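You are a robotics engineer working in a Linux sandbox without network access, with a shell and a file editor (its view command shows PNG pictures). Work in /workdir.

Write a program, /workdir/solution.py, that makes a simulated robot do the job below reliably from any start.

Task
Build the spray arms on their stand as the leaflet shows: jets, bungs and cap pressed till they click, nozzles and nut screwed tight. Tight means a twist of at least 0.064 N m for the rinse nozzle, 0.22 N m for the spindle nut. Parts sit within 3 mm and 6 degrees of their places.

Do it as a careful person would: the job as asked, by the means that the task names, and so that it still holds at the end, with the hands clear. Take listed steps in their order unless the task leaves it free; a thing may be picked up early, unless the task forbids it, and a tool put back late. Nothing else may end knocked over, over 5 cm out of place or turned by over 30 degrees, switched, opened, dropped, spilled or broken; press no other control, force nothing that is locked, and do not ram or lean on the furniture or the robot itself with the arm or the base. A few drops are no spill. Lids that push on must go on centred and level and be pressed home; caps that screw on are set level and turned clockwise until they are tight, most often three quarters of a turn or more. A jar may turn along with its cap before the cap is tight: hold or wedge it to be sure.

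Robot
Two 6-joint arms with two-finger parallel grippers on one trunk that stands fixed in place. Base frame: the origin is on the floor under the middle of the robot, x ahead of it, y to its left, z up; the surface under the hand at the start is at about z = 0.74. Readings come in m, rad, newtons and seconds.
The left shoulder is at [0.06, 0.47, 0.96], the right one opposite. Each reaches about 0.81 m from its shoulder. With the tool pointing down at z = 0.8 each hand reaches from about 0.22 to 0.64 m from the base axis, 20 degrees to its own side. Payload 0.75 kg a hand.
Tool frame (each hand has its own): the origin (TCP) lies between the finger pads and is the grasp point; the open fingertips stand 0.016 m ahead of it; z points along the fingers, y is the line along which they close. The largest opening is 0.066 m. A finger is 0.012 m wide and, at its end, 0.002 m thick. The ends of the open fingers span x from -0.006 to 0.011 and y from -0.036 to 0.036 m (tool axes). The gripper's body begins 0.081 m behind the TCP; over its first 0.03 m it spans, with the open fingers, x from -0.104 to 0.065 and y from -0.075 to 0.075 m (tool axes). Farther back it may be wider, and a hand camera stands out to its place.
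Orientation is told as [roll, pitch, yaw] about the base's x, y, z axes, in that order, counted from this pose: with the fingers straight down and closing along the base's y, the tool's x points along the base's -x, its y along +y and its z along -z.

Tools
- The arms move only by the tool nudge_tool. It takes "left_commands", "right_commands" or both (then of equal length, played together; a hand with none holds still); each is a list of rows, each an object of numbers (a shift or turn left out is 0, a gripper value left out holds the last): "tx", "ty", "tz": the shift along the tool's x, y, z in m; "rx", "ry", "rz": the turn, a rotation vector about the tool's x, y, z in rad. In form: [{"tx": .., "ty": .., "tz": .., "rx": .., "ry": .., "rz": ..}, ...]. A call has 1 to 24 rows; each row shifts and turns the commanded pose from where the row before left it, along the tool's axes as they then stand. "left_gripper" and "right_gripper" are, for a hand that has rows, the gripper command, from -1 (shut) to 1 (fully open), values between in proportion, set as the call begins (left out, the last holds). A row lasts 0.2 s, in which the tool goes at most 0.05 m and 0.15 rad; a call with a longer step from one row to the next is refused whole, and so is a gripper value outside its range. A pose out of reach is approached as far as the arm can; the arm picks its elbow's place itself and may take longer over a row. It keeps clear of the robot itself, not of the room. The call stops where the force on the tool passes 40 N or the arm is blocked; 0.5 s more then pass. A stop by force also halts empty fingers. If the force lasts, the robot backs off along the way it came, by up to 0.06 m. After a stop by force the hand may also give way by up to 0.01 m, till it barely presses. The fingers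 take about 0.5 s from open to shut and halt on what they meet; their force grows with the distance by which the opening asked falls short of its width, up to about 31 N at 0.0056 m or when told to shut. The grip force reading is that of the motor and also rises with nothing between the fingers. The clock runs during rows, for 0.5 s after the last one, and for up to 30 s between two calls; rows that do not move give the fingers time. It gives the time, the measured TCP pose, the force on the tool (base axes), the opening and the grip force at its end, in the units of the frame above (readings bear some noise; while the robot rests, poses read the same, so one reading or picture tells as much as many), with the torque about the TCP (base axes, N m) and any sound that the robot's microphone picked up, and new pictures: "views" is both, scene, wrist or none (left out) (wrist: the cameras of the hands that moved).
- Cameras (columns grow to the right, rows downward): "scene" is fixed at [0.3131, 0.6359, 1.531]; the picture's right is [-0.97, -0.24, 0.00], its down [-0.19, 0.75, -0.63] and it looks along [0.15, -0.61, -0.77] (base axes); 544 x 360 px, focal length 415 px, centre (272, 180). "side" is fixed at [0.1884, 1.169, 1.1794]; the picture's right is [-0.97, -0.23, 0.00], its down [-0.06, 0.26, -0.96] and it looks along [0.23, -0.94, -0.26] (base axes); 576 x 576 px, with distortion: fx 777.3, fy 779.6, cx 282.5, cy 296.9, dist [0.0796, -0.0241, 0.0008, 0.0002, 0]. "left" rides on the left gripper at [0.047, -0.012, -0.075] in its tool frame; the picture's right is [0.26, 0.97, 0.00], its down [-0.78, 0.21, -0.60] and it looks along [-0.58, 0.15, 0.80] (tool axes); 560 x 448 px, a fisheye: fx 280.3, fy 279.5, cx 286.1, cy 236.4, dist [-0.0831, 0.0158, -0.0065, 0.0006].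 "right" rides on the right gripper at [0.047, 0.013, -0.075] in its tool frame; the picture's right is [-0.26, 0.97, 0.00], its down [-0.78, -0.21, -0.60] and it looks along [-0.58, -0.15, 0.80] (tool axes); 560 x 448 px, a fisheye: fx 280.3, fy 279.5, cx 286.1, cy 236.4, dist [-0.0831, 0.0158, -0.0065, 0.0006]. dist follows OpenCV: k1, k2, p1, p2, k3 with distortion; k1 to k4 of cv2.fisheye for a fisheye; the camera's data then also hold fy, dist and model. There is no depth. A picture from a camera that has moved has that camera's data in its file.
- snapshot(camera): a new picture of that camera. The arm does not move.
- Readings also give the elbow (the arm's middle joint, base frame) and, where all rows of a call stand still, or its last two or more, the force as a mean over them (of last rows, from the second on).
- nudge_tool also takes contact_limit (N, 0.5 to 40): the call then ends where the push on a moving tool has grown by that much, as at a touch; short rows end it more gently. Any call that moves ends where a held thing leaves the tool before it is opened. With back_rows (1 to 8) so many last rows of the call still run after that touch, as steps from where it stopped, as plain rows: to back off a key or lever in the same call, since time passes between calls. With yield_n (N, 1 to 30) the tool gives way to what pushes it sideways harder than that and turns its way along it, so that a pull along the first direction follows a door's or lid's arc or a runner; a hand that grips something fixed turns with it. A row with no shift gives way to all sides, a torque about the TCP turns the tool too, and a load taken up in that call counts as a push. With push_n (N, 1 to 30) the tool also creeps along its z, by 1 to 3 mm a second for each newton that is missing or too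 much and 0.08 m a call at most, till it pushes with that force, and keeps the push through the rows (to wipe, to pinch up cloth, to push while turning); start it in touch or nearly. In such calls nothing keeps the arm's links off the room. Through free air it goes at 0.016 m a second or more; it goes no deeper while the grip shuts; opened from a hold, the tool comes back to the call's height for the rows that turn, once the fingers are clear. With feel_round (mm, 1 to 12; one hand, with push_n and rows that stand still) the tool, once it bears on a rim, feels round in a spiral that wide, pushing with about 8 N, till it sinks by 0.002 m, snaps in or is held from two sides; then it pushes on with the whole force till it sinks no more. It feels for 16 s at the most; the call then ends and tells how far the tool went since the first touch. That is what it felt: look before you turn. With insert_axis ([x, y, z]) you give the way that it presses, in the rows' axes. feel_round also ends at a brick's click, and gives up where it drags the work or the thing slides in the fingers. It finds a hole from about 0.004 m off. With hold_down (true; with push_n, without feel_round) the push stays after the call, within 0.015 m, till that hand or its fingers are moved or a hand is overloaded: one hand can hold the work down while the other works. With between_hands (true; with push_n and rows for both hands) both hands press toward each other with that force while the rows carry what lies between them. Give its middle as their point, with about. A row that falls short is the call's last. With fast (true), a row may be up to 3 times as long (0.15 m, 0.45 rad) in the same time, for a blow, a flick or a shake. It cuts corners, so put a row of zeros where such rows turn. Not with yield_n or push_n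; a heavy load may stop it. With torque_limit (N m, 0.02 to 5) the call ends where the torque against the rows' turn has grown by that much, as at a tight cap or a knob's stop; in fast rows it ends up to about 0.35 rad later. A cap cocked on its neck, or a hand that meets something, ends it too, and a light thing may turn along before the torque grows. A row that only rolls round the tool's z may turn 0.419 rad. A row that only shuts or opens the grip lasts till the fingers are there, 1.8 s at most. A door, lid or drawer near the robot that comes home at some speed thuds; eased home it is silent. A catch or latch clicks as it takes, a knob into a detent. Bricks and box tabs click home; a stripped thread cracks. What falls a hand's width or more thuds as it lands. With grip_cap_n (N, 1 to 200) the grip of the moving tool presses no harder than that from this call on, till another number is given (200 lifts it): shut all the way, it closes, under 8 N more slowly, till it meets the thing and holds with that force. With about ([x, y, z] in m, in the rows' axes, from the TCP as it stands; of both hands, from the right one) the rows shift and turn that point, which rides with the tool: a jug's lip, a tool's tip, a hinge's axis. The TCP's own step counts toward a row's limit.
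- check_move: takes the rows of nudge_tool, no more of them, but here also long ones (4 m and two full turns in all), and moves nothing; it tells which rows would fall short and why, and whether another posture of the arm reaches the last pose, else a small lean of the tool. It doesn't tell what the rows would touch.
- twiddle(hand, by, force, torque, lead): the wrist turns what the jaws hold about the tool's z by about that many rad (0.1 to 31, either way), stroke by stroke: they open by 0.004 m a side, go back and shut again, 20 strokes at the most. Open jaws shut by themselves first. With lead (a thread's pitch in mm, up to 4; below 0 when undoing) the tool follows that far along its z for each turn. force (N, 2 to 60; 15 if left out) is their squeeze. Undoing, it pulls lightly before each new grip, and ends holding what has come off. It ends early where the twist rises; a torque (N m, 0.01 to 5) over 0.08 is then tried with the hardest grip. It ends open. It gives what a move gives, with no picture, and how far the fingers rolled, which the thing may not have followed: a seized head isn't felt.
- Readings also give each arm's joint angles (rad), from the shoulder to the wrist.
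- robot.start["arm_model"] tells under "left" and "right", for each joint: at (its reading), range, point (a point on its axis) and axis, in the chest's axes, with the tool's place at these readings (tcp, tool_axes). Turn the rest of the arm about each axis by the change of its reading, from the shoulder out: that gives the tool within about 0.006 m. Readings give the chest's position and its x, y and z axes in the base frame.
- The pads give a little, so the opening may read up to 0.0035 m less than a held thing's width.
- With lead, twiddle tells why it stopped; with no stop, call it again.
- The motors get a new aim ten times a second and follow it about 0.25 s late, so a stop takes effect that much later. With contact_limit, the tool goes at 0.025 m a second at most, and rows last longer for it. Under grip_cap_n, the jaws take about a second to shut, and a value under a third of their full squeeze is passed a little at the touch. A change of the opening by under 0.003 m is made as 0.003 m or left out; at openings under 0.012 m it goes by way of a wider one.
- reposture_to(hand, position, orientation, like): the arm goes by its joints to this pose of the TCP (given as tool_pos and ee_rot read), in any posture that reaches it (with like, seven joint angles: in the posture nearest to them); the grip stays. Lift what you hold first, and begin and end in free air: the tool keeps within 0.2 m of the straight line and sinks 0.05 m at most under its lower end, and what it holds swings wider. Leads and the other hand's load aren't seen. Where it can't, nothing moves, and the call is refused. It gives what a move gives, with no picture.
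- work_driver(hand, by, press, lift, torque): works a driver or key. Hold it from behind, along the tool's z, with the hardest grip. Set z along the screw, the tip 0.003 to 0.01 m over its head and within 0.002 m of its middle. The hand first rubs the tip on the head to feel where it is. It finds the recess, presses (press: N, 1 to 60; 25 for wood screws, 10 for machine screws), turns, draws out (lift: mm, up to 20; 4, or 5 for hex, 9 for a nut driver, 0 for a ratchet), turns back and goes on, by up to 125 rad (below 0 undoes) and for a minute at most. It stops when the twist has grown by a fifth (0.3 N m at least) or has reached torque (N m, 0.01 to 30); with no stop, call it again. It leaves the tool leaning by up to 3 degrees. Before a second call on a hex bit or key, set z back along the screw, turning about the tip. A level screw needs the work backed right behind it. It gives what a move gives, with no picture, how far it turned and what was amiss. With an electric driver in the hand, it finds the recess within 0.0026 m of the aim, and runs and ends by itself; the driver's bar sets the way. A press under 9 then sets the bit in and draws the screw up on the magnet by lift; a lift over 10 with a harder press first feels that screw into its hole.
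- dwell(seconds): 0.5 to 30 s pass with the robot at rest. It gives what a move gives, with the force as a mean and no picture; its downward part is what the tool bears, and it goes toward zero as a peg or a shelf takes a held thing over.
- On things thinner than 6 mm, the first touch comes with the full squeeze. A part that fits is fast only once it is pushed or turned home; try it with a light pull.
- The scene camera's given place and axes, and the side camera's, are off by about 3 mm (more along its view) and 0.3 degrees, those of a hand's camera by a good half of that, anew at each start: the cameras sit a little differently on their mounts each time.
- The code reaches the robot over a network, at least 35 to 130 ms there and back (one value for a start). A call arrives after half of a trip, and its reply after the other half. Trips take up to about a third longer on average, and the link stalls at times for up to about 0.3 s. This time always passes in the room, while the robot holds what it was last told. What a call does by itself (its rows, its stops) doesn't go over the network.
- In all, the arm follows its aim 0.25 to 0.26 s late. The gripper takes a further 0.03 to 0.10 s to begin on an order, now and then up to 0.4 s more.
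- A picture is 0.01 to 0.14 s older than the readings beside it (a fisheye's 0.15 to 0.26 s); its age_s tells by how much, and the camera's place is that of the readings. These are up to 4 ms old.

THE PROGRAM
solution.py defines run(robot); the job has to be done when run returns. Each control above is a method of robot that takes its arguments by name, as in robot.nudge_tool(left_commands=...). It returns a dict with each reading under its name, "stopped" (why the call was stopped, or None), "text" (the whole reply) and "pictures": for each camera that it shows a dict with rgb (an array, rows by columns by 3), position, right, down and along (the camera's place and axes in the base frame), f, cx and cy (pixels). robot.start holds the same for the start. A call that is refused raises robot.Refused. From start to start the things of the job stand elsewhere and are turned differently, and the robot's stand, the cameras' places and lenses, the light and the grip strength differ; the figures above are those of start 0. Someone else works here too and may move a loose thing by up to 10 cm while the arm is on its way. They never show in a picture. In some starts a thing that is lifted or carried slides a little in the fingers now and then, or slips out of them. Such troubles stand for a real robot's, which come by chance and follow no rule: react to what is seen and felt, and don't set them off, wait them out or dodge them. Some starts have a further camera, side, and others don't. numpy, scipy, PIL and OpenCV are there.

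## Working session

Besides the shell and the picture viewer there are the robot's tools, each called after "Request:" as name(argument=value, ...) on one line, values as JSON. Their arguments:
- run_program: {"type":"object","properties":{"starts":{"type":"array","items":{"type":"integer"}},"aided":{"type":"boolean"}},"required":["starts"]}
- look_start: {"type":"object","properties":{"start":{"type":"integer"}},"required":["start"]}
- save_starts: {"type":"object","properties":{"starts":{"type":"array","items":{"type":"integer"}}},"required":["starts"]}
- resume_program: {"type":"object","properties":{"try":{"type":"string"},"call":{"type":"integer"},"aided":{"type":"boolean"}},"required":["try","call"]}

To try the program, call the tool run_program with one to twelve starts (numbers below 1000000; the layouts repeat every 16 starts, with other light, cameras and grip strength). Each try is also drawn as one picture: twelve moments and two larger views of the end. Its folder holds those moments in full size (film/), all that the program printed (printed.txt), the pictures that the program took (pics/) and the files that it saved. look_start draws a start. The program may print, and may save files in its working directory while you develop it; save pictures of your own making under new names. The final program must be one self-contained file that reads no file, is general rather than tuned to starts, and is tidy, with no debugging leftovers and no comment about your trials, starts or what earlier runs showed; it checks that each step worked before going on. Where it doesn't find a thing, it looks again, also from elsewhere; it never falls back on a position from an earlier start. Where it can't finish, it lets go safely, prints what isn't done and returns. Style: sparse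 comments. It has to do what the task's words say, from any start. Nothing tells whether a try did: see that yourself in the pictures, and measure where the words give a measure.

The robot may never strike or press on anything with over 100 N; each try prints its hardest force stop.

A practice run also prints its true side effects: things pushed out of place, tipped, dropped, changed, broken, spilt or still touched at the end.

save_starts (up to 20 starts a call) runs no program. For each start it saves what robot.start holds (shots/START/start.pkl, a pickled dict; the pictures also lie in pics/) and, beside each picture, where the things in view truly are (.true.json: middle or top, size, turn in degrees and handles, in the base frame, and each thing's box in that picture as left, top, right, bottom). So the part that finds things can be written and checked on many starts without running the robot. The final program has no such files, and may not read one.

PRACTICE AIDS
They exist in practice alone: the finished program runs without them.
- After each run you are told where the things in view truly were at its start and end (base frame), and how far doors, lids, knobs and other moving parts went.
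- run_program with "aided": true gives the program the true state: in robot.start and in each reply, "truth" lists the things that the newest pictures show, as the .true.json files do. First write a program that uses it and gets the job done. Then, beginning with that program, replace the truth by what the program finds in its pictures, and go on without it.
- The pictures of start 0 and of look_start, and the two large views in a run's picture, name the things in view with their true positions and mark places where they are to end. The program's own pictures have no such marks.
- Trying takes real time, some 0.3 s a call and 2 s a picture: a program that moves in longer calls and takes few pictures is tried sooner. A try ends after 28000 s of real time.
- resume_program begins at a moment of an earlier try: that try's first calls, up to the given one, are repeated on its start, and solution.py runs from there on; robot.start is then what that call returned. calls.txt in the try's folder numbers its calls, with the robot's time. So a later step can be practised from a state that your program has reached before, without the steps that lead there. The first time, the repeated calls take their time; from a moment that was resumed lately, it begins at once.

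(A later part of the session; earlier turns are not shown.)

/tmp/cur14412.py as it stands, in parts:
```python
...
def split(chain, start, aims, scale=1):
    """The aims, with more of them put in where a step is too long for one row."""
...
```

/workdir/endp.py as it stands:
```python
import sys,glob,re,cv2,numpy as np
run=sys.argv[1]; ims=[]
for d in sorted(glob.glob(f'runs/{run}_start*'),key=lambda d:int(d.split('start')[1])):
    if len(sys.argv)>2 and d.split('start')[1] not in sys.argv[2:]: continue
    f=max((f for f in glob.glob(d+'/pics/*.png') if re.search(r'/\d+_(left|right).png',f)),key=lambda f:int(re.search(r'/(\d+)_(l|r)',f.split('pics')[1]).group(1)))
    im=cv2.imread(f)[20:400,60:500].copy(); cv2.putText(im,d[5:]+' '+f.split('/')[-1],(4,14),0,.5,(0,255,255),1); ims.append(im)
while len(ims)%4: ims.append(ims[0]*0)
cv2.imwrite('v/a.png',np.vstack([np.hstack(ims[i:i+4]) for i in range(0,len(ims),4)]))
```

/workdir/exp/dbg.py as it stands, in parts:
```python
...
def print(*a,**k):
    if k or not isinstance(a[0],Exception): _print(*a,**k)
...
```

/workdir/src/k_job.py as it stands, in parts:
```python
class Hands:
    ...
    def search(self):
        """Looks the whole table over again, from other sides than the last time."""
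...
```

Request:
run_program(starts=[124,125,126,127,128,129,130,131,132,133,134,138], aided=false)

```text
start 124: the program ran to its end; ended at 1700 s after 797 calls; force stops 0; side effects: none; picture: runs/042_start124/film.png
truly, at the start (base frame, m): spindle stand middle [0.543, -0.031, 0.801], turned -90.0 degrees; wide wash arm middle [0.49, 0.282, 0.753], turned 0.0 degrees; narrow rinse arm middle [0.485, -0.395, 0.751], turned 2.0 degrees; bearing ring middle [0.481, -0.276, 0.755], turned 92.0 degrees; bearing ring middle [0.483, -0.33, 0.755], turned 92.0 degrees; spacer sleeve middle [0.545, -0.185, 0.75], turned -85.0 degrees; wash jet middle [0.44, 0.342, 0.747], turned 41.0 degrees; wash jet middle [0.415, 0.17, 0.756], turned 90.0 degrees; wash jet middle [0.445, 0.206, 0.751], turned -97.0 degrees; wash jet middle [0.465, 0.17, 0.756], turned 90.0 degrees; wash jet middle [0.528, 0.244, 0.751], turned -5.0 degrees; wash jet middle [0.515, 0.17, 0.756], turned 90.0 degrees; end bung middle [0.581, 0.246, 0.755], turned 159.0 degrees; end bung middle [0.572, 0.116, 0.75], turned -17.0 degrees; rinse nozzle middle [0.475, -0.195, 0.75], turned -157.0 degrees; rinse nozzle middle [0.532, -0.245, 0.754], turned -121.0 degrees
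truly, at the end (base frame, m): spindle stand middle [0.388, -0.001, 0.801], turned -100.0 degrees; wide wash arm middle [0.387, -0.001, 0.781], turned -100.0 degrees; narrow rinse arm middle [0.388, -0.001, 0.817], turned -10.0 degrees; bearing ring middle [0.387, -0.001, 0.768], turned 143.0 degrees; bearing ring middle [0.388, -0.001, 0.828], turned 135.0 degrees; spacer sleeve middle [0.387, -0.001, 0.8], turned -134.0 degrees; wash jet middle [0.369, -0.104, 0.793], turned 130.0 degrees; wash jet middle [0.375, -0.072, 0.793], turned 101.0 degrees; wash jet middle [0.38, -0.041, 0.793], turned 91.0 degrees; wash jet middle [0.405, 0.101, 0.793], turned 159.0 degrees; wash jet middle [0.399, 0.07, 0.793], turned 70.0 degrees; wash jet middle [0.394, 0.038, 0.793], turned 140.0 degrees; end bung middle [0.41, 0.133, 0.792], turned 94.0 degrees; end bung middle [0.364, -0.135, 0.792], turned -16.0 degrees; rinse nozzle middle [0.445, -0.011, 0.827], turned -156.0 degrees; rinse nozzle middle [0.504, -0.022, 0.827], turned -140.0 degrees
the jet is not in the fingers as it should be
something is in the left hand's way
the cap can't be brought to its place in this grip
The spray arms are built.

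start 125: the program ran to its end; ended at 1437 s after 673 calls; force stops 0; side effects: none; picture: runs/042_start125/film.png
truly, at the start (base frame, m): spindle stand middle [0.514, -0.059, 0.801], turned -83.0 degrees; wide wash arm middle [0.44, 0.282, 0.753], turned 0.0 degrees; narrow rinse arm middle [0.44, -0.387, 0.751], turned 0.0 degrees; bearing ring middle [0.44, -0.268, 0.755], turned 90.0 degrees; bearing ring middle [0.44, -0.322, 0.755], turned 90.0 degrees; spacer sleeve middle [0.326, -0.332, 0.754], turned -11.0 degrees; wash jet middle [0.365, 0.215, 0.756], turned 90.0 degrees; wash jet middle [0.365, 0.17, 0.756], turned 90.0 degrees; wash jet middle [0.471, 0.356, 0.747], turned 100.0 degrees; wash jet middle [0.415, 0.17, 0.756], turned 90.0 degrees; wash jet middle [0.359, 0.349, 0.75], turned 83.0 degrees; wash jet middle [0.465, 0.17, 0.756], turned 90.0 degrees; end bung middle [0.52, 0.215, 0.756], turned 90.0 degrees; end bung middle [0.519, 0.097, 0.75], turned 56.0 degrees; rinse nozzle middle [0.359, -0.473, 0.75], turned 169.0 degrees; rinse nozzle middle [0.395, -0.21, 0.75], turned -14.0 degrees
truly, at the end (base frame, m): spindle stand middle [0.367, -0.023, 0.801], turned -103.0 degrees; wide wash arm middle [0.367, -0.023, 0.781], turned -103.0 degrees; narrow rinse arm middle [0.367, -0.023, 0.817], turned -13.0 degrees; bearing ring middle [0.367, -0.024, 0.768], turned 141.0 degrees; bearing ring middle [0.367, -0.024, 0.828], turned 166.0 degrees; spacer sleeve middle [0.367, -0.023, 0.8], turned 98.0 degrees; wash jet middle [0.39, 0.079, 0.793], turned 8.0 degrees; wash jet middle [0.383, 0.047, 0.793], turned 152.0 degrees; wash jet middle [0.376, 0.016, 0.793], turned -34.0 degrees; wash jet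 middle [0.358, -0.062, 0.793], turned 23.0 degrees; wash jet middle [0.344, -0.124, 0.793], turned 158.0 degrees; wash jet middle [0.351, -0.093, 0.793], turned 37.0 degrees; end bung middle [0.397, 0.11, 0.792], turned 4.0 degrees; end bung middle [0.337, -0.156, 0.792], turned 53.0 degrees; rinse nozzle middle [0.482, -0.051, 0.827], turned -13.0 degrees; rinse nozzle middle [0.311, -0.01, 0.827], turned 62.0 degrees
The spray arms are built.

start 126: the program ran to its end; ended at 1646 s after 745 calls; force stops 0; side effects: none; picture: runs/042_start126/film.png
truly, at the start (base frame, m): spindle stand middle [0.483, -0.019, 0.801], turned -10.0 degrees; wide wash arm middle [0.446, 0.288, 0.753], turned 0.0 degrees; narrow rinse arm middle [0.44, -0.387, 0.751], turned 0.0 degrees; bearing ring middle [0.44, -0.268, 0.755], turned 90.0 degrees; bearing ring middle [0.44, -0.322, 0.755], turned 90.0 degrees; spacer sleeve middle [0.5, -0.268, 0.754], turned 90.0 degrees; wash jet middle [0.371, 0.222, 0.756], turned 90.0 degrees; wash jet middle [0.37, 0.177, 0.756], turned 90.0 degrees; wash jet middle [0.403, 0.209, 0.751], turned 7.0 degrees; wash jet middle [0.42, 0.177, 0.756], turned 90.0 degrees; wash jet middle [0.336, 0.21, 0.751], turned 5.0 degrees; wash jet middle [0.47, 0.176, 0.756], turned 90.0 degrees; end bung middle [0.509, 0.236, 0.754], turned -42.0 degrees; end bung middle [0.518, 0.148, 0.754], turned 109.0 degrees; rinse nozzle middle [0.474, -0.175, 0.75], turned -53.0 degrees; rinse nozzle middle [0.33, -0.237, 0.754], turned 153.0 degrees
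truly, at the end (base frame, m): spindle stand middle [0.405, -0.007, 0.801], turned -10.0 degrees; wide wash arm middle [0.405, -0.007, 0.781], turned -11.0 degrees; narrow rinse arm middle [0.405, -0.007, 0.817], turned 79.0 degrees; bearing ring middle [0.406, -0.007, 0.768], turned 132.0 degrees; bearing ring middle [0.406, -0.007, 0.828], turned 119.0 degrees; spacer sleeve middle [0.405, -0.008, 0.8], turned 48.0 degrees; wash jet middle [0.445, -0.015, 0.793], turned -62.0 degrees; wash jet middle [0.334, 0.006, 0.793], turned -1.0 degrees; wash jet middle [0.507, -0.027, 0.793], turned 123.0 degrees; wash jet middle [0.366, 0.0, 0.793], turned 128.0 degrees; wash jet middle [0.476, -0.021, 0.793], turned 44.0 degrees; wash jet middle [0.303, 0.012, 0.793], turned -12.0 degrees; end bung middle [0.272, 0.018, 0.792], turned 7.0 degrees; end bung middle [0.539, -0.033, 0.792], turned 159.0 degrees; rinse nozzle middle [0.427, 0.109, 0.827], turned 150.0 degrees; rinse nozzle middle [0.394, -0.064, 0.827], turned 112.0 degrees
the jet would not go on
The spray arms are built.

start 127: the program ran to its end; ended at 1706 s after 786 calls; force stops 0; side effects: none; picture: runs/042_start127/film.png
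truly, at the start (base frame, m): spindle stand middle [0.611, -0.085, 0.801], turned -93.0 degrees; wide wash arm middle [0.54, 0.224, 0.753], turned 4.0 degrees; narrow rinse arm middle [0.54, -0.437, 0.751], turned 0.0 degrees; bearing ring middle [0.54, -0.318, 0.755], turned 90.0 degrees; bearing ring middle [0.54, -0.372, 0.755], turned 90.0 degrees; spacer sleeve middle [0.6, -0.318, 0.754], turned 90.0 degrees; wash jet middle [0.557, 0.187, 0.751], turned 14.0 degrees; wash jet middle [0.473, 0.107, 0.756], turned 94.0 degrees; wash jet middle [0.617, 0.18, 0.751], turned 115.0 degrees; wash jet middle [0.523, 0.11, 0.756], turned 94.0 degrees; wash jet middle [0.519, 0.304, 0.747], turned 167.0 degrees; wash jet middle [0.573, 0.114, 0.756], turned 94.0 degrees; end bung middle [0.612, 0.304, 0.751], turned -175.0 degrees; end bung middle [0.628, 0.098, 0.755], turned 60.0 degrees; rinse nozzle middle [0.422, -0.336, 0.754], turned -124.0 degrees; rinse nozzle middle [0.538, -0.251, 0.75], turned 33.0 degrees
truly, at the end (base frame, m): spindle stand middle [0.444, -0.065, 0.801], turned -97.0 degrees; wide wash arm middle [0.444, -0.065, 0.781], turned -97.0 degrees; narrow rinse arm middle [0.444, -0.065, 0.817], turned -7.0 degrees; bearing ring middle [0.444, -0.066, 0.828], turned 112.0 degrees; bearing ring middle [0.444, -0.066, 0.768], turned 112.0 degrees; spacer sleeve middle [0.445, -0.066, 0.8], turned 44.0 degrees; wash jet middle [0.435, -0.136, 0.793], turned -107.0 degrees; wash jet middle [0.457, 0.038, 0.793], turned 76.0 degrees; wash jet middle [0.431, -0.168, 0.793], turned -69.0 degrees; wash jet middle [0.453, 0.007, 0.793], turned 46.0 degrees; wash jet middle [0.439, -0.105, 0.793], turned -27.0 degrees; wash jet middle [0.449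, -0.025, 0.793], turned 66.0 degrees; end bung middle [0.428, -0.2, 0.792], turned 168.0 degrees; end bung middle [0.46, 0.07, 0.792], turned 142.0 degrees; rinse nozzle middle [0.327, -0.05, 0.827], turned -172.0 degrees; rinse nozzle middle [0.502, -0.073, 0.827], turned 4.0 degrees
the stand is not where it was
The spray arms are built.

start 128: the program ran to its end; ended at 1353 s after 612 calls; force stops 0; side effects: none; picture: runs/042_start128/film.png
truly, at the start (base frame, m): spindle stand middle [0.46, -0.044, 0.801], turned -90.0 degrees; wide wash arm middle [0.446, 0.291, 0.753], turned 0.0 degrees; narrow rinse arm middle [0.44, -0.387, 0.751], turned 0.0 degrees; bearing ring middle [0.44, -0.268, 0.755], turned 90.0 degrees; bearing ring middle [0.44, -0.322, 0.755], turned 90.0 degrees; spacer sleeve middle [0.366, -0.335, 0.754], turned 13.0 degrees; wash jet middle [0.333, 0.218, 0.751], turned -66.0 degrees; wash jet middle [0.371, 0.179, 0.756], turned 90.0 degrees; wash jet middle [0.4, 0.249, 0.751], turned -153.0 degrees; wash jet middle [0.421, 0.179, 0.756], turned 90.0 degrees; wash jet middle [0.45, 0.224, 0.751], turned -123.0 degrees; wash jet middle [0.471, 0.18, 0.756], turned 90.0 degrees; end bung middle [0.508, 0.24, 0.754], turned -103.0 degrees; end bung middle [0.524, 0.112, 0.75], turned 56.0 degrees; rinse nozzle middle [0.284, -0.188, 0.75], turned 81.0 degrees; rinse nozzle middle [0.385, -0.449, 0.749], turned -178.0 degrees
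truly, at the end (base frame, m): spindle stand middle [0.37, -0.015, 0.801], turned -107.0 degrees; wide wash arm middle [0.37, -0.014, 0.781], turned -107.0 degrees; narrow rinse arm middle [0.37, -0.015, 0.817], turned -17.0 degrees; bearing ring middle [0.37, -0.015, 0.768], turned 144.0 degrees; bearing ring middle [0.37, -0.015, 0.828], turned 144.0 degrees; spacer sleeve middle [0.37, -0.015, 0.8], turned -48.0 degrees; wash jet middle [0.4, 0.085, 0.793], turned 80.0 degrees; wash jet middle [0.34, -0.114, 0.793], turned 144.0 degrees; wash jet middle [0.382, 0.024, 0.793], turned 98.0 degrees; wash jet middle [0.359, -0.053, 0.793], turned 32.0 degrees; wash jet middle [0.391, 0.055, 0.793], turned 106.0 degrees; wash jet middle [0.35, -0.083, 0.793], turned 62.0 degrees; end bung middle [0.409, 0.116, 0.792], turned 156.0 degrees; end bung middle [0.331, -0.145, 0.792], turned 55.0 degrees; rinse nozzle middle [0.426, -0.032, 0.827], turned 134.0 degrees; rinse nozzle middle [0.483, -0.049, 0.827], turned 59.0 degrees
The spray arms are built.

start 129: the program ran to its end; ended at 1615 s after 771 calls; force stops 0; side effects: none; picture: runs/042_start129/film.png
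truly, at the start (base frame, m): spindle stand middle [0.57, 0.019, 0.801], turned -111.0 degrees; wide wash arm middle [0.54, 0.332, 0.753], turned 0.0 degrees; narrow rinse arm middle [0.54, -0.337, 0.751], turned 0.0 degrees; bearing ring middle [0.54, -0.218, 0.755], turned 90.0 degrees; bearing ring middle [0.54, -0.272, 0.755], turned 90.0 degrees; spacer sleeve middle [0.422, -0.248, 0.754], turned -5.0 degrees; wash jet middle [0.465, 0.265, 0.756], turned 90.0 degrees; wash jet middle [0.465, 0.22, 0.756], turned 90.0 degrees; wash jet middle [0.503, 0.432, 0.747], turned -124.0 degrees; wash jet middle [0.515, 0.22, 0.756], turned 90.0 degrees; wash jet middle [0.565, 0.294, 0.751], turned -54.0 degrees; wash jet middle [0.565, 0.22, 0.756], turned 90.0 degrees; end bung middle [0.62, 0.265, 0.756], turned 90.0 degrees; end bung middle [0.62, 0.22, 0.756], turned 90.0 degrees; rinse nozzle middle [0.442, -0.193, 0.754], turned -158.0 degrees; rinse nozzle middle [0.507, -0.391, 0.75], turned 80.0 degrees
truly, at the end (base frame, m): spindle stand middle [0.426, 0.026, 0.801], turned -92.0 degrees; wide wash arm middle [0.426, 0.026, 0.781], turned -91.0 degrees; narrow rinse arm middle [0.426, 0.026, 0.817], turned 178.0 degrees; bearing ring middle [0.426, 0.025, 0.828], turned 8.0 degrees; bearing ring middle [0.425, 0.025, 0.768], turned 121.0 degrees; spacer sleeve middle [0.426, 0.025, 0.8], turned -81.0 degrees; wash jet middle [0.429, 0.13, 0.793], turned 7.0 degrees; wash jet middle [0.427, 0.066, 0.793], turned 169.0 degrees; wash jet middle [0.424, -0.046, 0.793], turned 176.0 degrees; wash jet middle [0.428, 0.098, 0.793], turned 139.0 degrees; wash jet middle [0.423, -0.078, 0.793], turned 153.0 degrees; wash jet middle [0.425, -0.014, 0.793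], turned 9.0 degrees; end bung middle [0.429, 0.162, 0.792], turned 159.0 degrees; end bung middle [0.422, -0.11, 0.792], turned 29.0 degrees; rinse nozzle middle [0.544, 0.021, 0.827], turned 55.0 degrees; rinse nozzle middle [0.308, 0.03, 0.827], turned 148.0 degrees
The spray arms are built.

start 130: the program ran to its end; ended at 1614 s after 737 calls; force stops 0; side effects: none; picture: runs/042_start130/film.png
truly, at the start (base frame, m): spindle stand middle [0.465, 0.033, 0.801], turned -95.0 degrees; wide wash arm middle [0.44, 0.332, 0.753], turned 0.0 degrees; narrow rinse arm middle [0.44, -0.337, 0.751], turned 0.0 degrees; bearing ring middle [0.44, -0.218, 0.755], turned 90.0 degrees; bearing ring middle [0.44, -0.272, 0.755], turned 90.0 degrees; spacer sleeve middle [0.5, -0.218, 0.754], turned 90.0 degrees; wash jet middle [0.365, 0.265, 0.756], turned 90.0 degrees; wash jet middle [0.365, 0.22, 0.756], turned 90.0 degrees; wash jet middle [0.415, 0.394, 0.747], turned -167.0 degrees; wash jet middle [0.415, 0.22, 0.756], turned 90.0 degrees; wash jet middle [0.437, 0.264, 0.751], turned -62.0 degrees; wash jet middle [0.465, 0.22, 0.756], turned 90.0 degrees; end bung middle [0.52, 0.265, 0.756], turned 90.0 degrees; end bung middle [0.625, 0.13, 0.75], turned -89.0 degrees; rinse nozzle middle [0.334, -0.14, 0.75], turned 38.0 degrees; rinse nozzle middle [0.413, -0.16, 0.749], turned 2.0 degrees
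truly, at the end (base frame, m): spindle stand middle [0.385, 0.035, 0.801], turned -92.0 degrees; wide wash arm middle [0.386, 0.035, 0.781], turned -92.0 degrees; narrow rinse arm middle [0.386, 0.035, 0.817], turned 178.0 degrees; bearing ring middle [0.385, 0.034, 0.828], turned 28.0 degrees; bearing ring middle [0.386, 0.034, 0.768], turned 119.0 degrees; spacer sleeve middle [0.386, 0.035, 0.8], turned 166.0 degrees; wash jet middle [0.39, 0.139, 0.793], turned 19.0 degrees; wash jet middle [0.388, 0.107, 0.793], turned 9.0 degrees; wash jet middle [0.383, -0.037, 0.793], turned -158.0 degrees; wash jet middle [0.387, 0.075, 0.793], turned 47.0 degrees; wash jet middle [0.381, -0.069, 0.793], turned -124.0 degrees; wash jet middle [0.384, -0.005, 0.793], turned 26.0 degrees; end bung middle [0.391, 0.17, 0.792], turned 147.0 degrees; end bung middle [0.38, -0.101, 0.792], turned -129.0 degrees; rinse nozzle middle [0.444, 0.032, 0.827], turned 97.0 degrees; rinse nozzle middle [0.504, 0.03, 0.827], turned 78.0 degrees
The spray arms are built.

start 131: the program ran to its end; ended at 1344 s after 593 calls; force stops 0; side effects: none; picture: runs/042_start131/film.png
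truly, at the start (base frame, m): spindle stand middle [0.492, -0.065, 0.801], turned 6.0 degrees; wide wash arm middle [0.435, 0.283, 0.753], turned -3.0 degrees; narrow rinse arm middle [0.44, -0.387, 0.751], turned 0.0 degrees; bearing ring middle [0.44, -0.268, 0.755], turned 90.0 degrees; bearing ring middle [0.44, -0.322, 0.755], turned 90.0 degrees; spacer sleeve middle [0.5, -0.268, 0.754], turned 90.0 degrees; wash jet middle [0.374, 0.326, 0.753], turned -70.0 degrees; wash jet middle [0.354, 0.175, 0.756], turned 87.0 degrees; wash jet middle [0.474, 0.362, 0.747], turned 8.0 degrees; wash jet middle [0.403, 0.172, 0.756], turned 87.0 degrees; wash jet middle [0.456, 0.214, 0.756], turned 87.0 degrees; wash jet middle [0.453, 0.169, 0.756], turned 87.0 degrees; end bung middle [0.511, 0.211, 0.756], turned 87.0 degrees; end bung middle [0.588, 0.091, 0.75], turned 110.0 degrees; rinse nozzle middle [0.38, -0.214, 0.75], turned -160.0 degrees; rinse nozzle middle [0.417, -0.423, 0.754], turned 136.0 degrees
truly, at the end (base frame, m): spindle stand middle [0.385, -0.032, 0.801], turned -5.0 degrees; wide wash arm middle [0.386, -0.032, 0.781], turned 176.0 degrees; narrow rinse arm middle [0.385, -0.032, 0.817], turned 85.0 degrees; bearing ring middle [0.385, -0.031, 0.768], turned 136.0 degrees; bearing ring middle [0.385, -0.032, 0.828], turned 126.0 degrees; spacer sleeve middle [0.386, -0.032, 0.8], turned 45.0 degrees; wash jet middle [0.489, -0.04, 0.793], turned 75.0 degrees; wash jet middle [0.282, -0.024, 0.793], turned 133.0 degrees; wash jet middle [0.425, -0.035, 0.793], turned -96.0 degrees; wash jet middle [0.314, -0.027, 0.793], turned 134.0 degrees; wash jet middle [0.346, -0.029, 0.793], turned 124.0 degrees; wash jet middle [0.457,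 -0.038, 0.793], turned 50.0 degrees; end bung middle [0.25, -0.022, 0.792], turned 113.0 degrees; end bung middle [0.521, -0.043, 0.792], turned 95.0 degrees; rinse nozzle middle [0.375, -0.149, 0.827], turned -127.0 degrees; rinse nozzle middle [0.38, -0.09, 0.827], turned 102.0 degrees
The spray arms are built.

start 132: the program ran to its end; ended at 1582 s after 670 calls; force stops 0; side effects: none; picture: runs/042_start132/film.png
truly, at the start (base frame, m): spindle stand middle [0.48, -0.089, 0.801], turned 34.0 degrees; wide wash arm middle [0.442, 0.245, 0.753], turned 0.0 degrees; narrow rinse arm middle [0.44, -0.437, 0.751], turned 0.0 degrees; bearing ring middle [0.44, -0.318, 0.755], turned 90.0 degrees; bearing ring middle [0.44, -0.372, 0.755], turned 90.0 degrees; spacer sleeve middle [0.5, -0.318, 0.754], turned 90.0 degrees; wash jet middle [0.44, 0.194, 0.751], turned 95.0 degrees; wash jet middle [0.367, 0.133, 0.756], turned 90.0 degrees; wash jet middle [0.336, 0.2, 0.751], turned 53.0 degrees; wash jet middle [0.417, 0.133, 0.756], turned 90.0 degrees; wash jet middle [0.491, 0.19, 0.751], turned 137.0 degrees; wash jet middle [0.467, 0.133, 0.756], turned 90.0 degrees; end bung middle [0.416, 0.282, 0.754], turned -81.0 degrees; end bung middle [0.522, 0.133, 0.756], turned 90.0 degrees; rinse nozzle middle [0.395, -0.336, 0.754], turned 169.0 degrees; rinse nozzle middle [0.368, -0.264, 0.75], turned 175.0 degrees
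truly, at the end (base frame, m): spindle stand middle [0.392, -0.047, 0.801], turned 6.0 degrees; wide wash arm middle [0.392, -0.048, 0.781], turned -174.0 degrees; narrow rinse arm middle [0.392, -0.047, 0.817], turned 96.0 degrees; bearing ring middle [0.393, -0.047, 0.768], turned 128.0 degrees; bearing ring middle [0.392, -0.048, 0.828], turned 116.0 degrees; spacer sleeve middle [0.393, -0.047, 0.8], turned -154.0 degrees; wash jet middle [0.496, -0.036, 0.793], turned 143.0 degrees; wash jet middle [0.353, -0.052, 0.793], turned 138.0 degrees; wash jet middle [0.432, -0.043, 0.793], turned -121.0 degrees; wash jet middle [0.289, -0.059, 0.793], turned 136.0 degrees; wash jet middle [0.464, -0.039, 0.793], turned -17.0 degrees; wash jet middle [0.321, -0.056, 0.793], turned 136.0 degrees; end bung middle [0.257, -0.063, 0.792], turned -74.0 degrees; end bung middle [0.528, -0.032, 0.792], turned 48.0 degrees; rinse nozzle middle [0.398, -0.104, 0.827], turned 175.0 degrees; rinse nozzle middle [0.386, 0.011, 0.827], turned -158.0 degrees
The spray arms are built.

start 133: the program ran to its end; ended at 1540 s after 698 calls; force stops 0; side effects: none; picture: runs/042_start133/film.png
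truly, at the start (base frame, m): spindle stand middle [0.485, 0.006, 0.801], turned 175.0 degrees; wide wash arm middle [0.431, 0.313, 0.753], turned 4.0 degrees; narrow rinse arm middle [0.44, -0.337, 0.751], turned 0.0 degrees; bearing ring middle [0.44, -0.218, 0.755], turned 90.0 degrees; bearing ring middle [0.44, -0.272, 0.755], turned 90.0 degrees; spacer sleeve middle [0.321, -0.194, 0.754], turned -111.0 degrees; wash jet middle [0.362, 0.266, 0.751], turned -24.0 degrees; wash jet middle [0.365, 0.195, 0.756], turned 94.0 degrees; wash jet middle [0.421, 0.396, 0.747], turned 11.0 degrees; wash jet middle [0.415, 0.199, 0.756], turned 94.0 degrees; wash jet middle [0.429, 0.248, 0.751], turned 46.0 degrees; wash jet middle [0.465, 0.203, 0.756], turned 94.0 degrees; end bung middle [0.516, 0.252, 0.756], turned 94.0 degrees; end bung middle [0.52, 0.207, 0.756], turned 94.0 degrees; rinse nozzle middle [0.476, -0.159, 0.749], turned 0.0 degrees; rinse nozzle middle [0.369, -0.155, 0.749], turned -1.0 degrees
truly, at the end (base frame, m): spindle stand middle [0.405, 0.009, 0.801], turned 177.0 degrees; wide wash arm middle [0.405, 0.009, 0.781], turned -3.0 degrees; narrow rinse arm middle [0.405, 0.01, 0.817], turned 87.0 degrees; bearing ring middle [0.405, 0.008, 0.768], turned 133.0 degrees; bearing ring middle [0.405, 0.009, 0.828], turned 119.0 degrees; spacer sleeve middle [0.405, 0.009, 0.8], turned -94.0 degrees; wash jet middle [0.509, 0.003, 0.793], turned 72.0 degrees; wash jet middle [0.333, 0.013, 0.793], turned 2.0 degrees; wash jet middle [0.477, 0.005, 0.793], turned -92.0 degrees; wash jet middle [0.301, 0.015, 0.793], turned 142.0 degrees; wash jet middle [0.445, 0.007, 0.793], turned 129.0 degrees; wash jet middle [0.365, 0.011, 0.793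], turned -19.0 degrees; end bung middle [0.269, 0.017, 0.792], turned 131.0 degrees; end bung middle [0.541, 0.002, 0.792], turned 122.0 degrees; rinse nozzle middle [0.412, 0.127, 0.827], turned -143.0 degrees; rinse nozzle middle [0.409, 0.067, 0.827], turned 65.0 degrees
The spray arms are built.

start 134: the program ran to its end; ended at 1585 s after 728 calls; force stops 0; side effects: none; picture: runs/042_start134/film.png
truly, at the start (base frame, m): spindle stand middle [0.503, -0.014, 0.801], turned -62.0 degrees; wide wash arm middle [0.49, 0.332, 0.753], turned 0.0 degrees; narrow rinse arm middle [0.49, -0.337, 0.751], turned 0.0 degrees; bearing ring middle [0.49, -0.218, 0.755], turned 90.0 degrees; bearing ring middle [0.49, -0.272, 0.755], turned 90.0 degrees; spacer sleeve middle [0.55, -0.218, 0.754], turned 90.0 degrees; wash jet middle [0.483, 0.4, 0.747], turned 83.0 degrees; wash jet middle [0.415, 0.22, 0.756], turned 90.0 degrees; wash jet middle [0.377, 0.246, 0.751], turned -37.0 degrees; wash jet middle [0.465, 0.22, 0.756], turned 90.0 degrees; wash jet middle [0.461, 0.405, 0.747], turned -148.0 degrees; wash jet middle [0.515, 0.22, 0.756], turned 90.0 degrees; end bung middle [0.511, 0.413, 0.751], turned -6.0 degrees; end bung middle [0.582, 0.163, 0.75], turned 172.0 degrees; rinse nozzle middle [0.39, -0.22, 0.756], turned 90.0 degrees; rinse nozzle middle [0.561, -0.395, 0.75], turned 130.0 degrees
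truly, at the end (base frame, m): spindle stand middle [0.397, 0.012, 0.801], turned -84.0 degrees; wide wash arm middle [0.396, 0.012, 0.781], turned -84.0 degrees; narrow rinse arm middle [0.397, 0.012, 0.817], turned -174.0 degrees; bearing ring middle [0.397, 0.011, 0.768], turned 126.0 degrees; bearing ring middle [0.396, 0.012, 0.828], turned 17.0 degrees; spacer sleeve middle [0.397, 0.012, 0.8], turned 74.0 degrees; wash jet middle [0.407, -0.091, 0.793], turned -102.0 degrees; wash jet middle [0.385, 0.116, 0.793], turned 5.0 degrees; wash jet middle [0.4, -0.028, 0.793], turned -137.0 degrees; wash jet middle [0.389, 0.084, 0.793], turned -5.0 degrees; wash jet middle [0.404, -0.059, 0.793], turned 99.0 degrees; wash jet middle [0.392, 0.052, 0.793], turned 35.0 degrees; end bung middle [0.411, -0.123, 0.792], turned 135.0 degrees; end bung middle [0.382, 0.147, 0.792], turned 109.0 degrees; rinse nozzle middle [0.28, 0.0, 0.827], turned 35.0 degrees; rinse nozzle middle [0.455, 0.018, 0.827], turned 117.0 degrees
The spray arms are built.

start 138: the program ran to its end; ended at 1634 s after 768 calls; force stops 0; side effects: none; picture: runs/042_start138/film.png
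truly, at the start (base frame, m): spindle stand middle [0.582, -0.014, 0.801], turned -89.0 degrees; wide wash arm middle [0.54, 0.332, 0.753], turned 0.0 degrees; narrow rinse arm middle [0.532, -0.342, 0.751], turned 0.0 degrees; bearing ring middle [0.533, -0.223, 0.755], turned 90.0 degrees; bearing ring middle [0.533, -0.277, 0.755], turned 90.0 degrees; spacer sleeve middle [0.567, -0.156, 0.75], turned 136.0 degrees; wash jet middle [0.448, 0.293, 0.751], turned -49.0 degrees; wash jet middle [0.465, 0.22, 0.756], turned 90.0 degrees; wash jet middle [0.515, 0.265, 0.756], turned 90.0 degrees; wash jet middle [0.515, 0.22, 0.756], turned 90.0 degrees; wash jet middle [0.596, 0.263, 0.751], turned -57.0 degrees; wash jet middle [0.565, 0.22, 0.756], turned 90.0 degrees; end bung middle [0.514, 0.392, 0.75], turned -110.0 degrees; end bung middle [0.653, 0.135, 0.75], turned -57.0 degrees; rinse nozzle middle [0.485, -0.247, 0.754], turned -32.0 degrees; rinse nozzle middle [0.475, -0.408, 0.749], turned 9.0 degrees
truly, at the end (base frame, m): spindle stand middle [0.42, 0.025, 0.801], turned -90.0 degrees; wide wash arm middle [0.42, 0.026, 0.781], turned -90.0 degrees; narrow rinse arm middle [0.421, 0.025, 0.817], turned 179.0 degrees; bearing ring middle [0.42, 0.025, 0.768], turned 128.0 degrees; bearing ring middle [0.42, 0.025, 0.828], turned 9.0 degrees; spacer sleeve middle [0.421, 0.026, 0.8], turned 160.0 degrees; wash jet middle [0.42, -0.078, 0.793], turned 137.0 degrees; wash jet middle [0.421, 0.098, 0.793], turned 109.0 degrees; wash jet middle [0.421, 0.13, 0.793], turned 109.0 degrees; wash jet middle [0.421, 0.066, 0.793], turned 139.0 degrees; wash jet middle [0.42, -0.014, 0.793], turned 153.0 degrees; wash jet middle [0.42, -0.046, 0.793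], turned 48.0 degrees; end bung middle [0.421, 0.162, 0.792], turned -140.0 degrees; end bung middle [0.419, -0.11, 0.792], turned -99.0 degrees; rinse nozzle middle [0.303, 0.027, 0.827], turned 36.0 degrees; rinse nozzle middle [0.479, 0.025, 0.827], turned 12.0 degrees
The spray arms are built.
```

```bash
cd /workdir && python3 endp.py 042 && cat tw2.py && cmp solution.py runs/042_start124/solution.py && echo same
```

```text
import glob,sys,re
kind=sys.argv[2]; last=int(sys.argv[3])
for f in sorted(glob.glob('runs/%s_start*/log.txt'%sys.argv[1])):
    on=False; blocks=[]
    for l in open(f):
        s=l.strip()
        if s.startswith('screw goal '+kind): on=True; blocks.append([s.split()[3],[]]); continue
        if s.startswith('---'): on=False
        if not on: continue
        b=blocks[-1][1]
        if s.startswith('-> ['): blocks[-1][0]+=s[3:]
        elif s.startswith('grip') and int(re.search(r' g(-?\d+)',s).group(1))>8: b.append('g'+re.search(r' g(-?\d+)',s).group(1)+':')
        elif s.startswith('twist'):
            v=[float(x) for x in s[s.rindex('[')+1:-1].split()]; off=(v[0]**2+v[1]**2)**.5
            b[-1]+=' %.0f'%(100*float(s.split()[1]))+('!%d'%off if off>3.5 else '')
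        elif 'left the tool' in s and s.startswith('heard'): b[-1]+=' OFF'
        elif s.startswith('!!'): b.append('TROUBLE')
        elif s.startswith('=>'): b.append('=>'+s.split()[4][0]+s.split()[6])
    for n,b in blocks[:4]: print(f[14:-8],n,len(b),' | '.join(b[-last:]))
same
```

View /workdir/v/a.png

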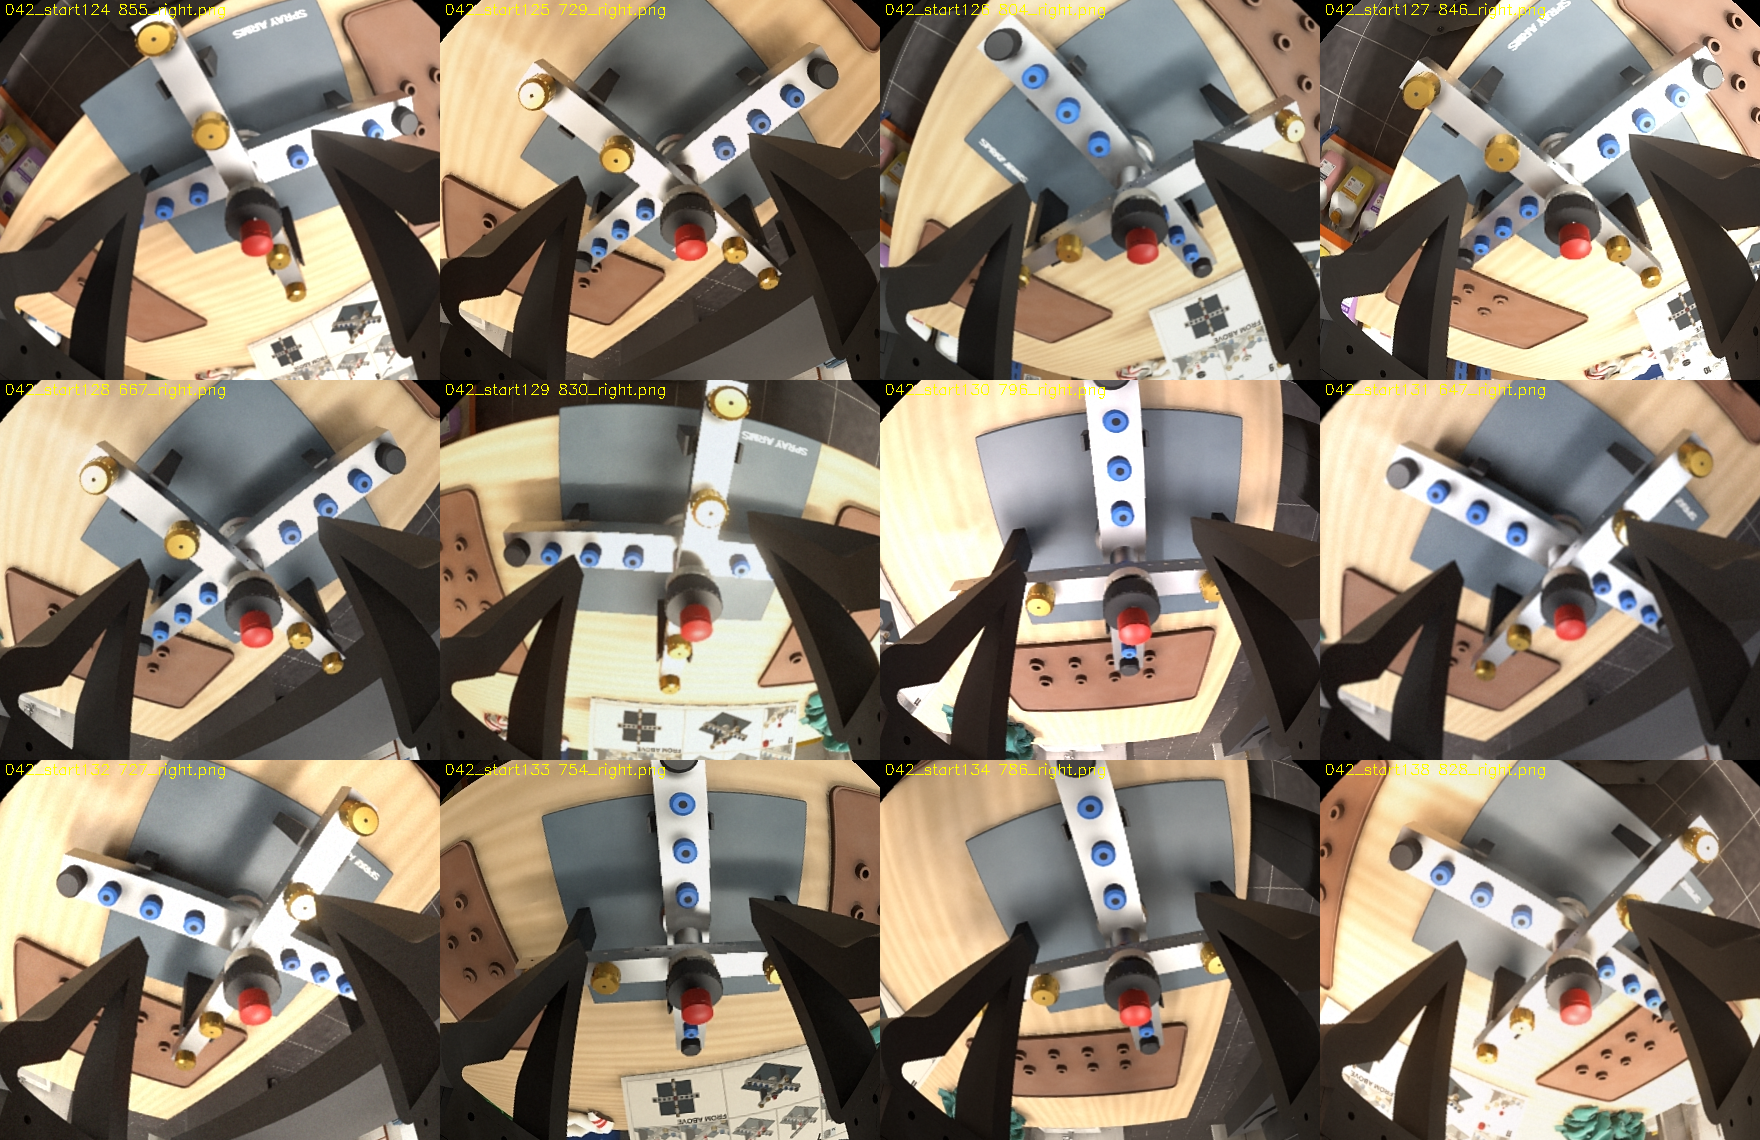

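```bash
cd /workdir && python3 - <<'EOF'
import glob,re,numpy as np
R={'nozzle':[],'nut':[]}
for f in sorted(glob.glob('runs/03[56]_start*/log.txt')):
    cur=None; G={}
    for l in open(f):
        s=l.strip()
        g=re.match(r'screw goal (nozzle|nut)\s*(\S*)',s)
        if g: cur=G.setdefault((g.group(1),g.group(2)),[]); continue
        if s.startswith('---'): cur=None
        if cur is None: continue
        if s.startswith('grip') and int(re.search(r' g(-?\d+)',s).group(1))>8: cur.append([])
        elif s.startswith('twist') and cur: cur[-1].append(float(s.split()[1]))
    for (k,n),v in G.items():
        v=[x for x in v if x]; R[k].append((max(max(x) for x in v[-3:]),np.median([min(x) for x in v[:2]]),f[5:-8],n))
for k,v in R.items():
    a=np.array([x[:2] for x in v]); print(k,len(v),'final twist pct 0/5/50/100',np.percentile(a[:,0],[0,5,50,100]).round(2),'free-running',np.percentile(a[:,1],[5,50,95]).round(2)); print([(round(x[0],2),round(float(x[1]),2),x[2],x[3]) for x in sorted(v)[:5]])
EOF
grep -h -m3 -A14 "screw goal nut" runs/036_start79/log.txt | head -20; diff <(sed -n '/def screw/,/def behold/p' old/v8/k_job.py) <(sed -n '/def screw/,/def behold/p' src/k_job.py)
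```

```text
nozzle 96 final twist pct 0/5/50/100 [0.17 0.19 0.26 0.37] free-running [-0.07 -0.01  0.04]
[(0.17, 0.01, '036_start79', 'x118'), (0.17, -0.04, '036_start76', 'x118'), (0.19, -0.0, '035_start52', 'x-58'), (0.19, -0.03, '036_start62', 'x-118'), (0.19, -0.02, '036_start62', 'x-58')]
nut 24 final twist pct 0/5/50/100 [0.4  0.44 0.6  0.98] free-running [-0.04  0.01  0.05]
[(0.4, 0.01, '035_start61', 'x0'), (0.44, 0.03, '035_start49', 'x0'), (0.45, 0.05, '035_start43', 'x0'), (0.48, -0.0, '036_start79', 'x0'), (0.51, 0.02, '035_start52', 'x0')]
screw goal nut x0 z92  @768 1779s
  best_stroke  [L,R] nut(429,-68,849 t0 h86 tr1) R  @768 1779s
    -> [R,0,3.67,-2.09]
  fit#162 fit_stand 0.84 936 [ 0.3  0.4  0.5 -8.5 -7.7 -0.2 -0.5  0.2 -0.1] [-0.2  0.2 -0.4  4.1 -0.1  0.1 -0.  -6.3]
  settle [ 0.5 -0.9 -0.1]
  grip 25.0 w32.8 g33 F[-4. -5. -1.]
  twist 0.049 w32.8 g32 F[ 0. -1.  2.] [ 0.5 -0.4 -0.5]
  twist 0.018 w32.8 g32 F[5. 5. 3.] [ 0.  -0.5 -0.9]
  twist 0.070 w32.8 g33 F[ 5.  5. -3.] [-0.   0.4 -1.3]
  twist 0.032 w32.8 g32 F[ 6.  4. -6.] [ 0.7  0.3 -1.6]
  grip 46.2 w46.8 g0 F[ 2.  2. -2.]
  settle [ 0.2 -0.2  0.5] ok
  grip 25.0 w32.8 g26 F[2. 4. 0.]
  twist 0.073 w32.8 g27 F[-1. -1.  1.] [-0.   0.2 -1. ]
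  twist -0.023 w32.8 g27 F[7. 8. 2.] [ 0.6  0.2 -1.3]
20a21,23
>                 # what the fingers fail to find again and again isn't there
>                 goal.misses += arm.opening < kind.width
>                 goal.filled = goal.misses < 3
22c25
<             at = 0
---
>             goal.misses, at = 0, 0
```

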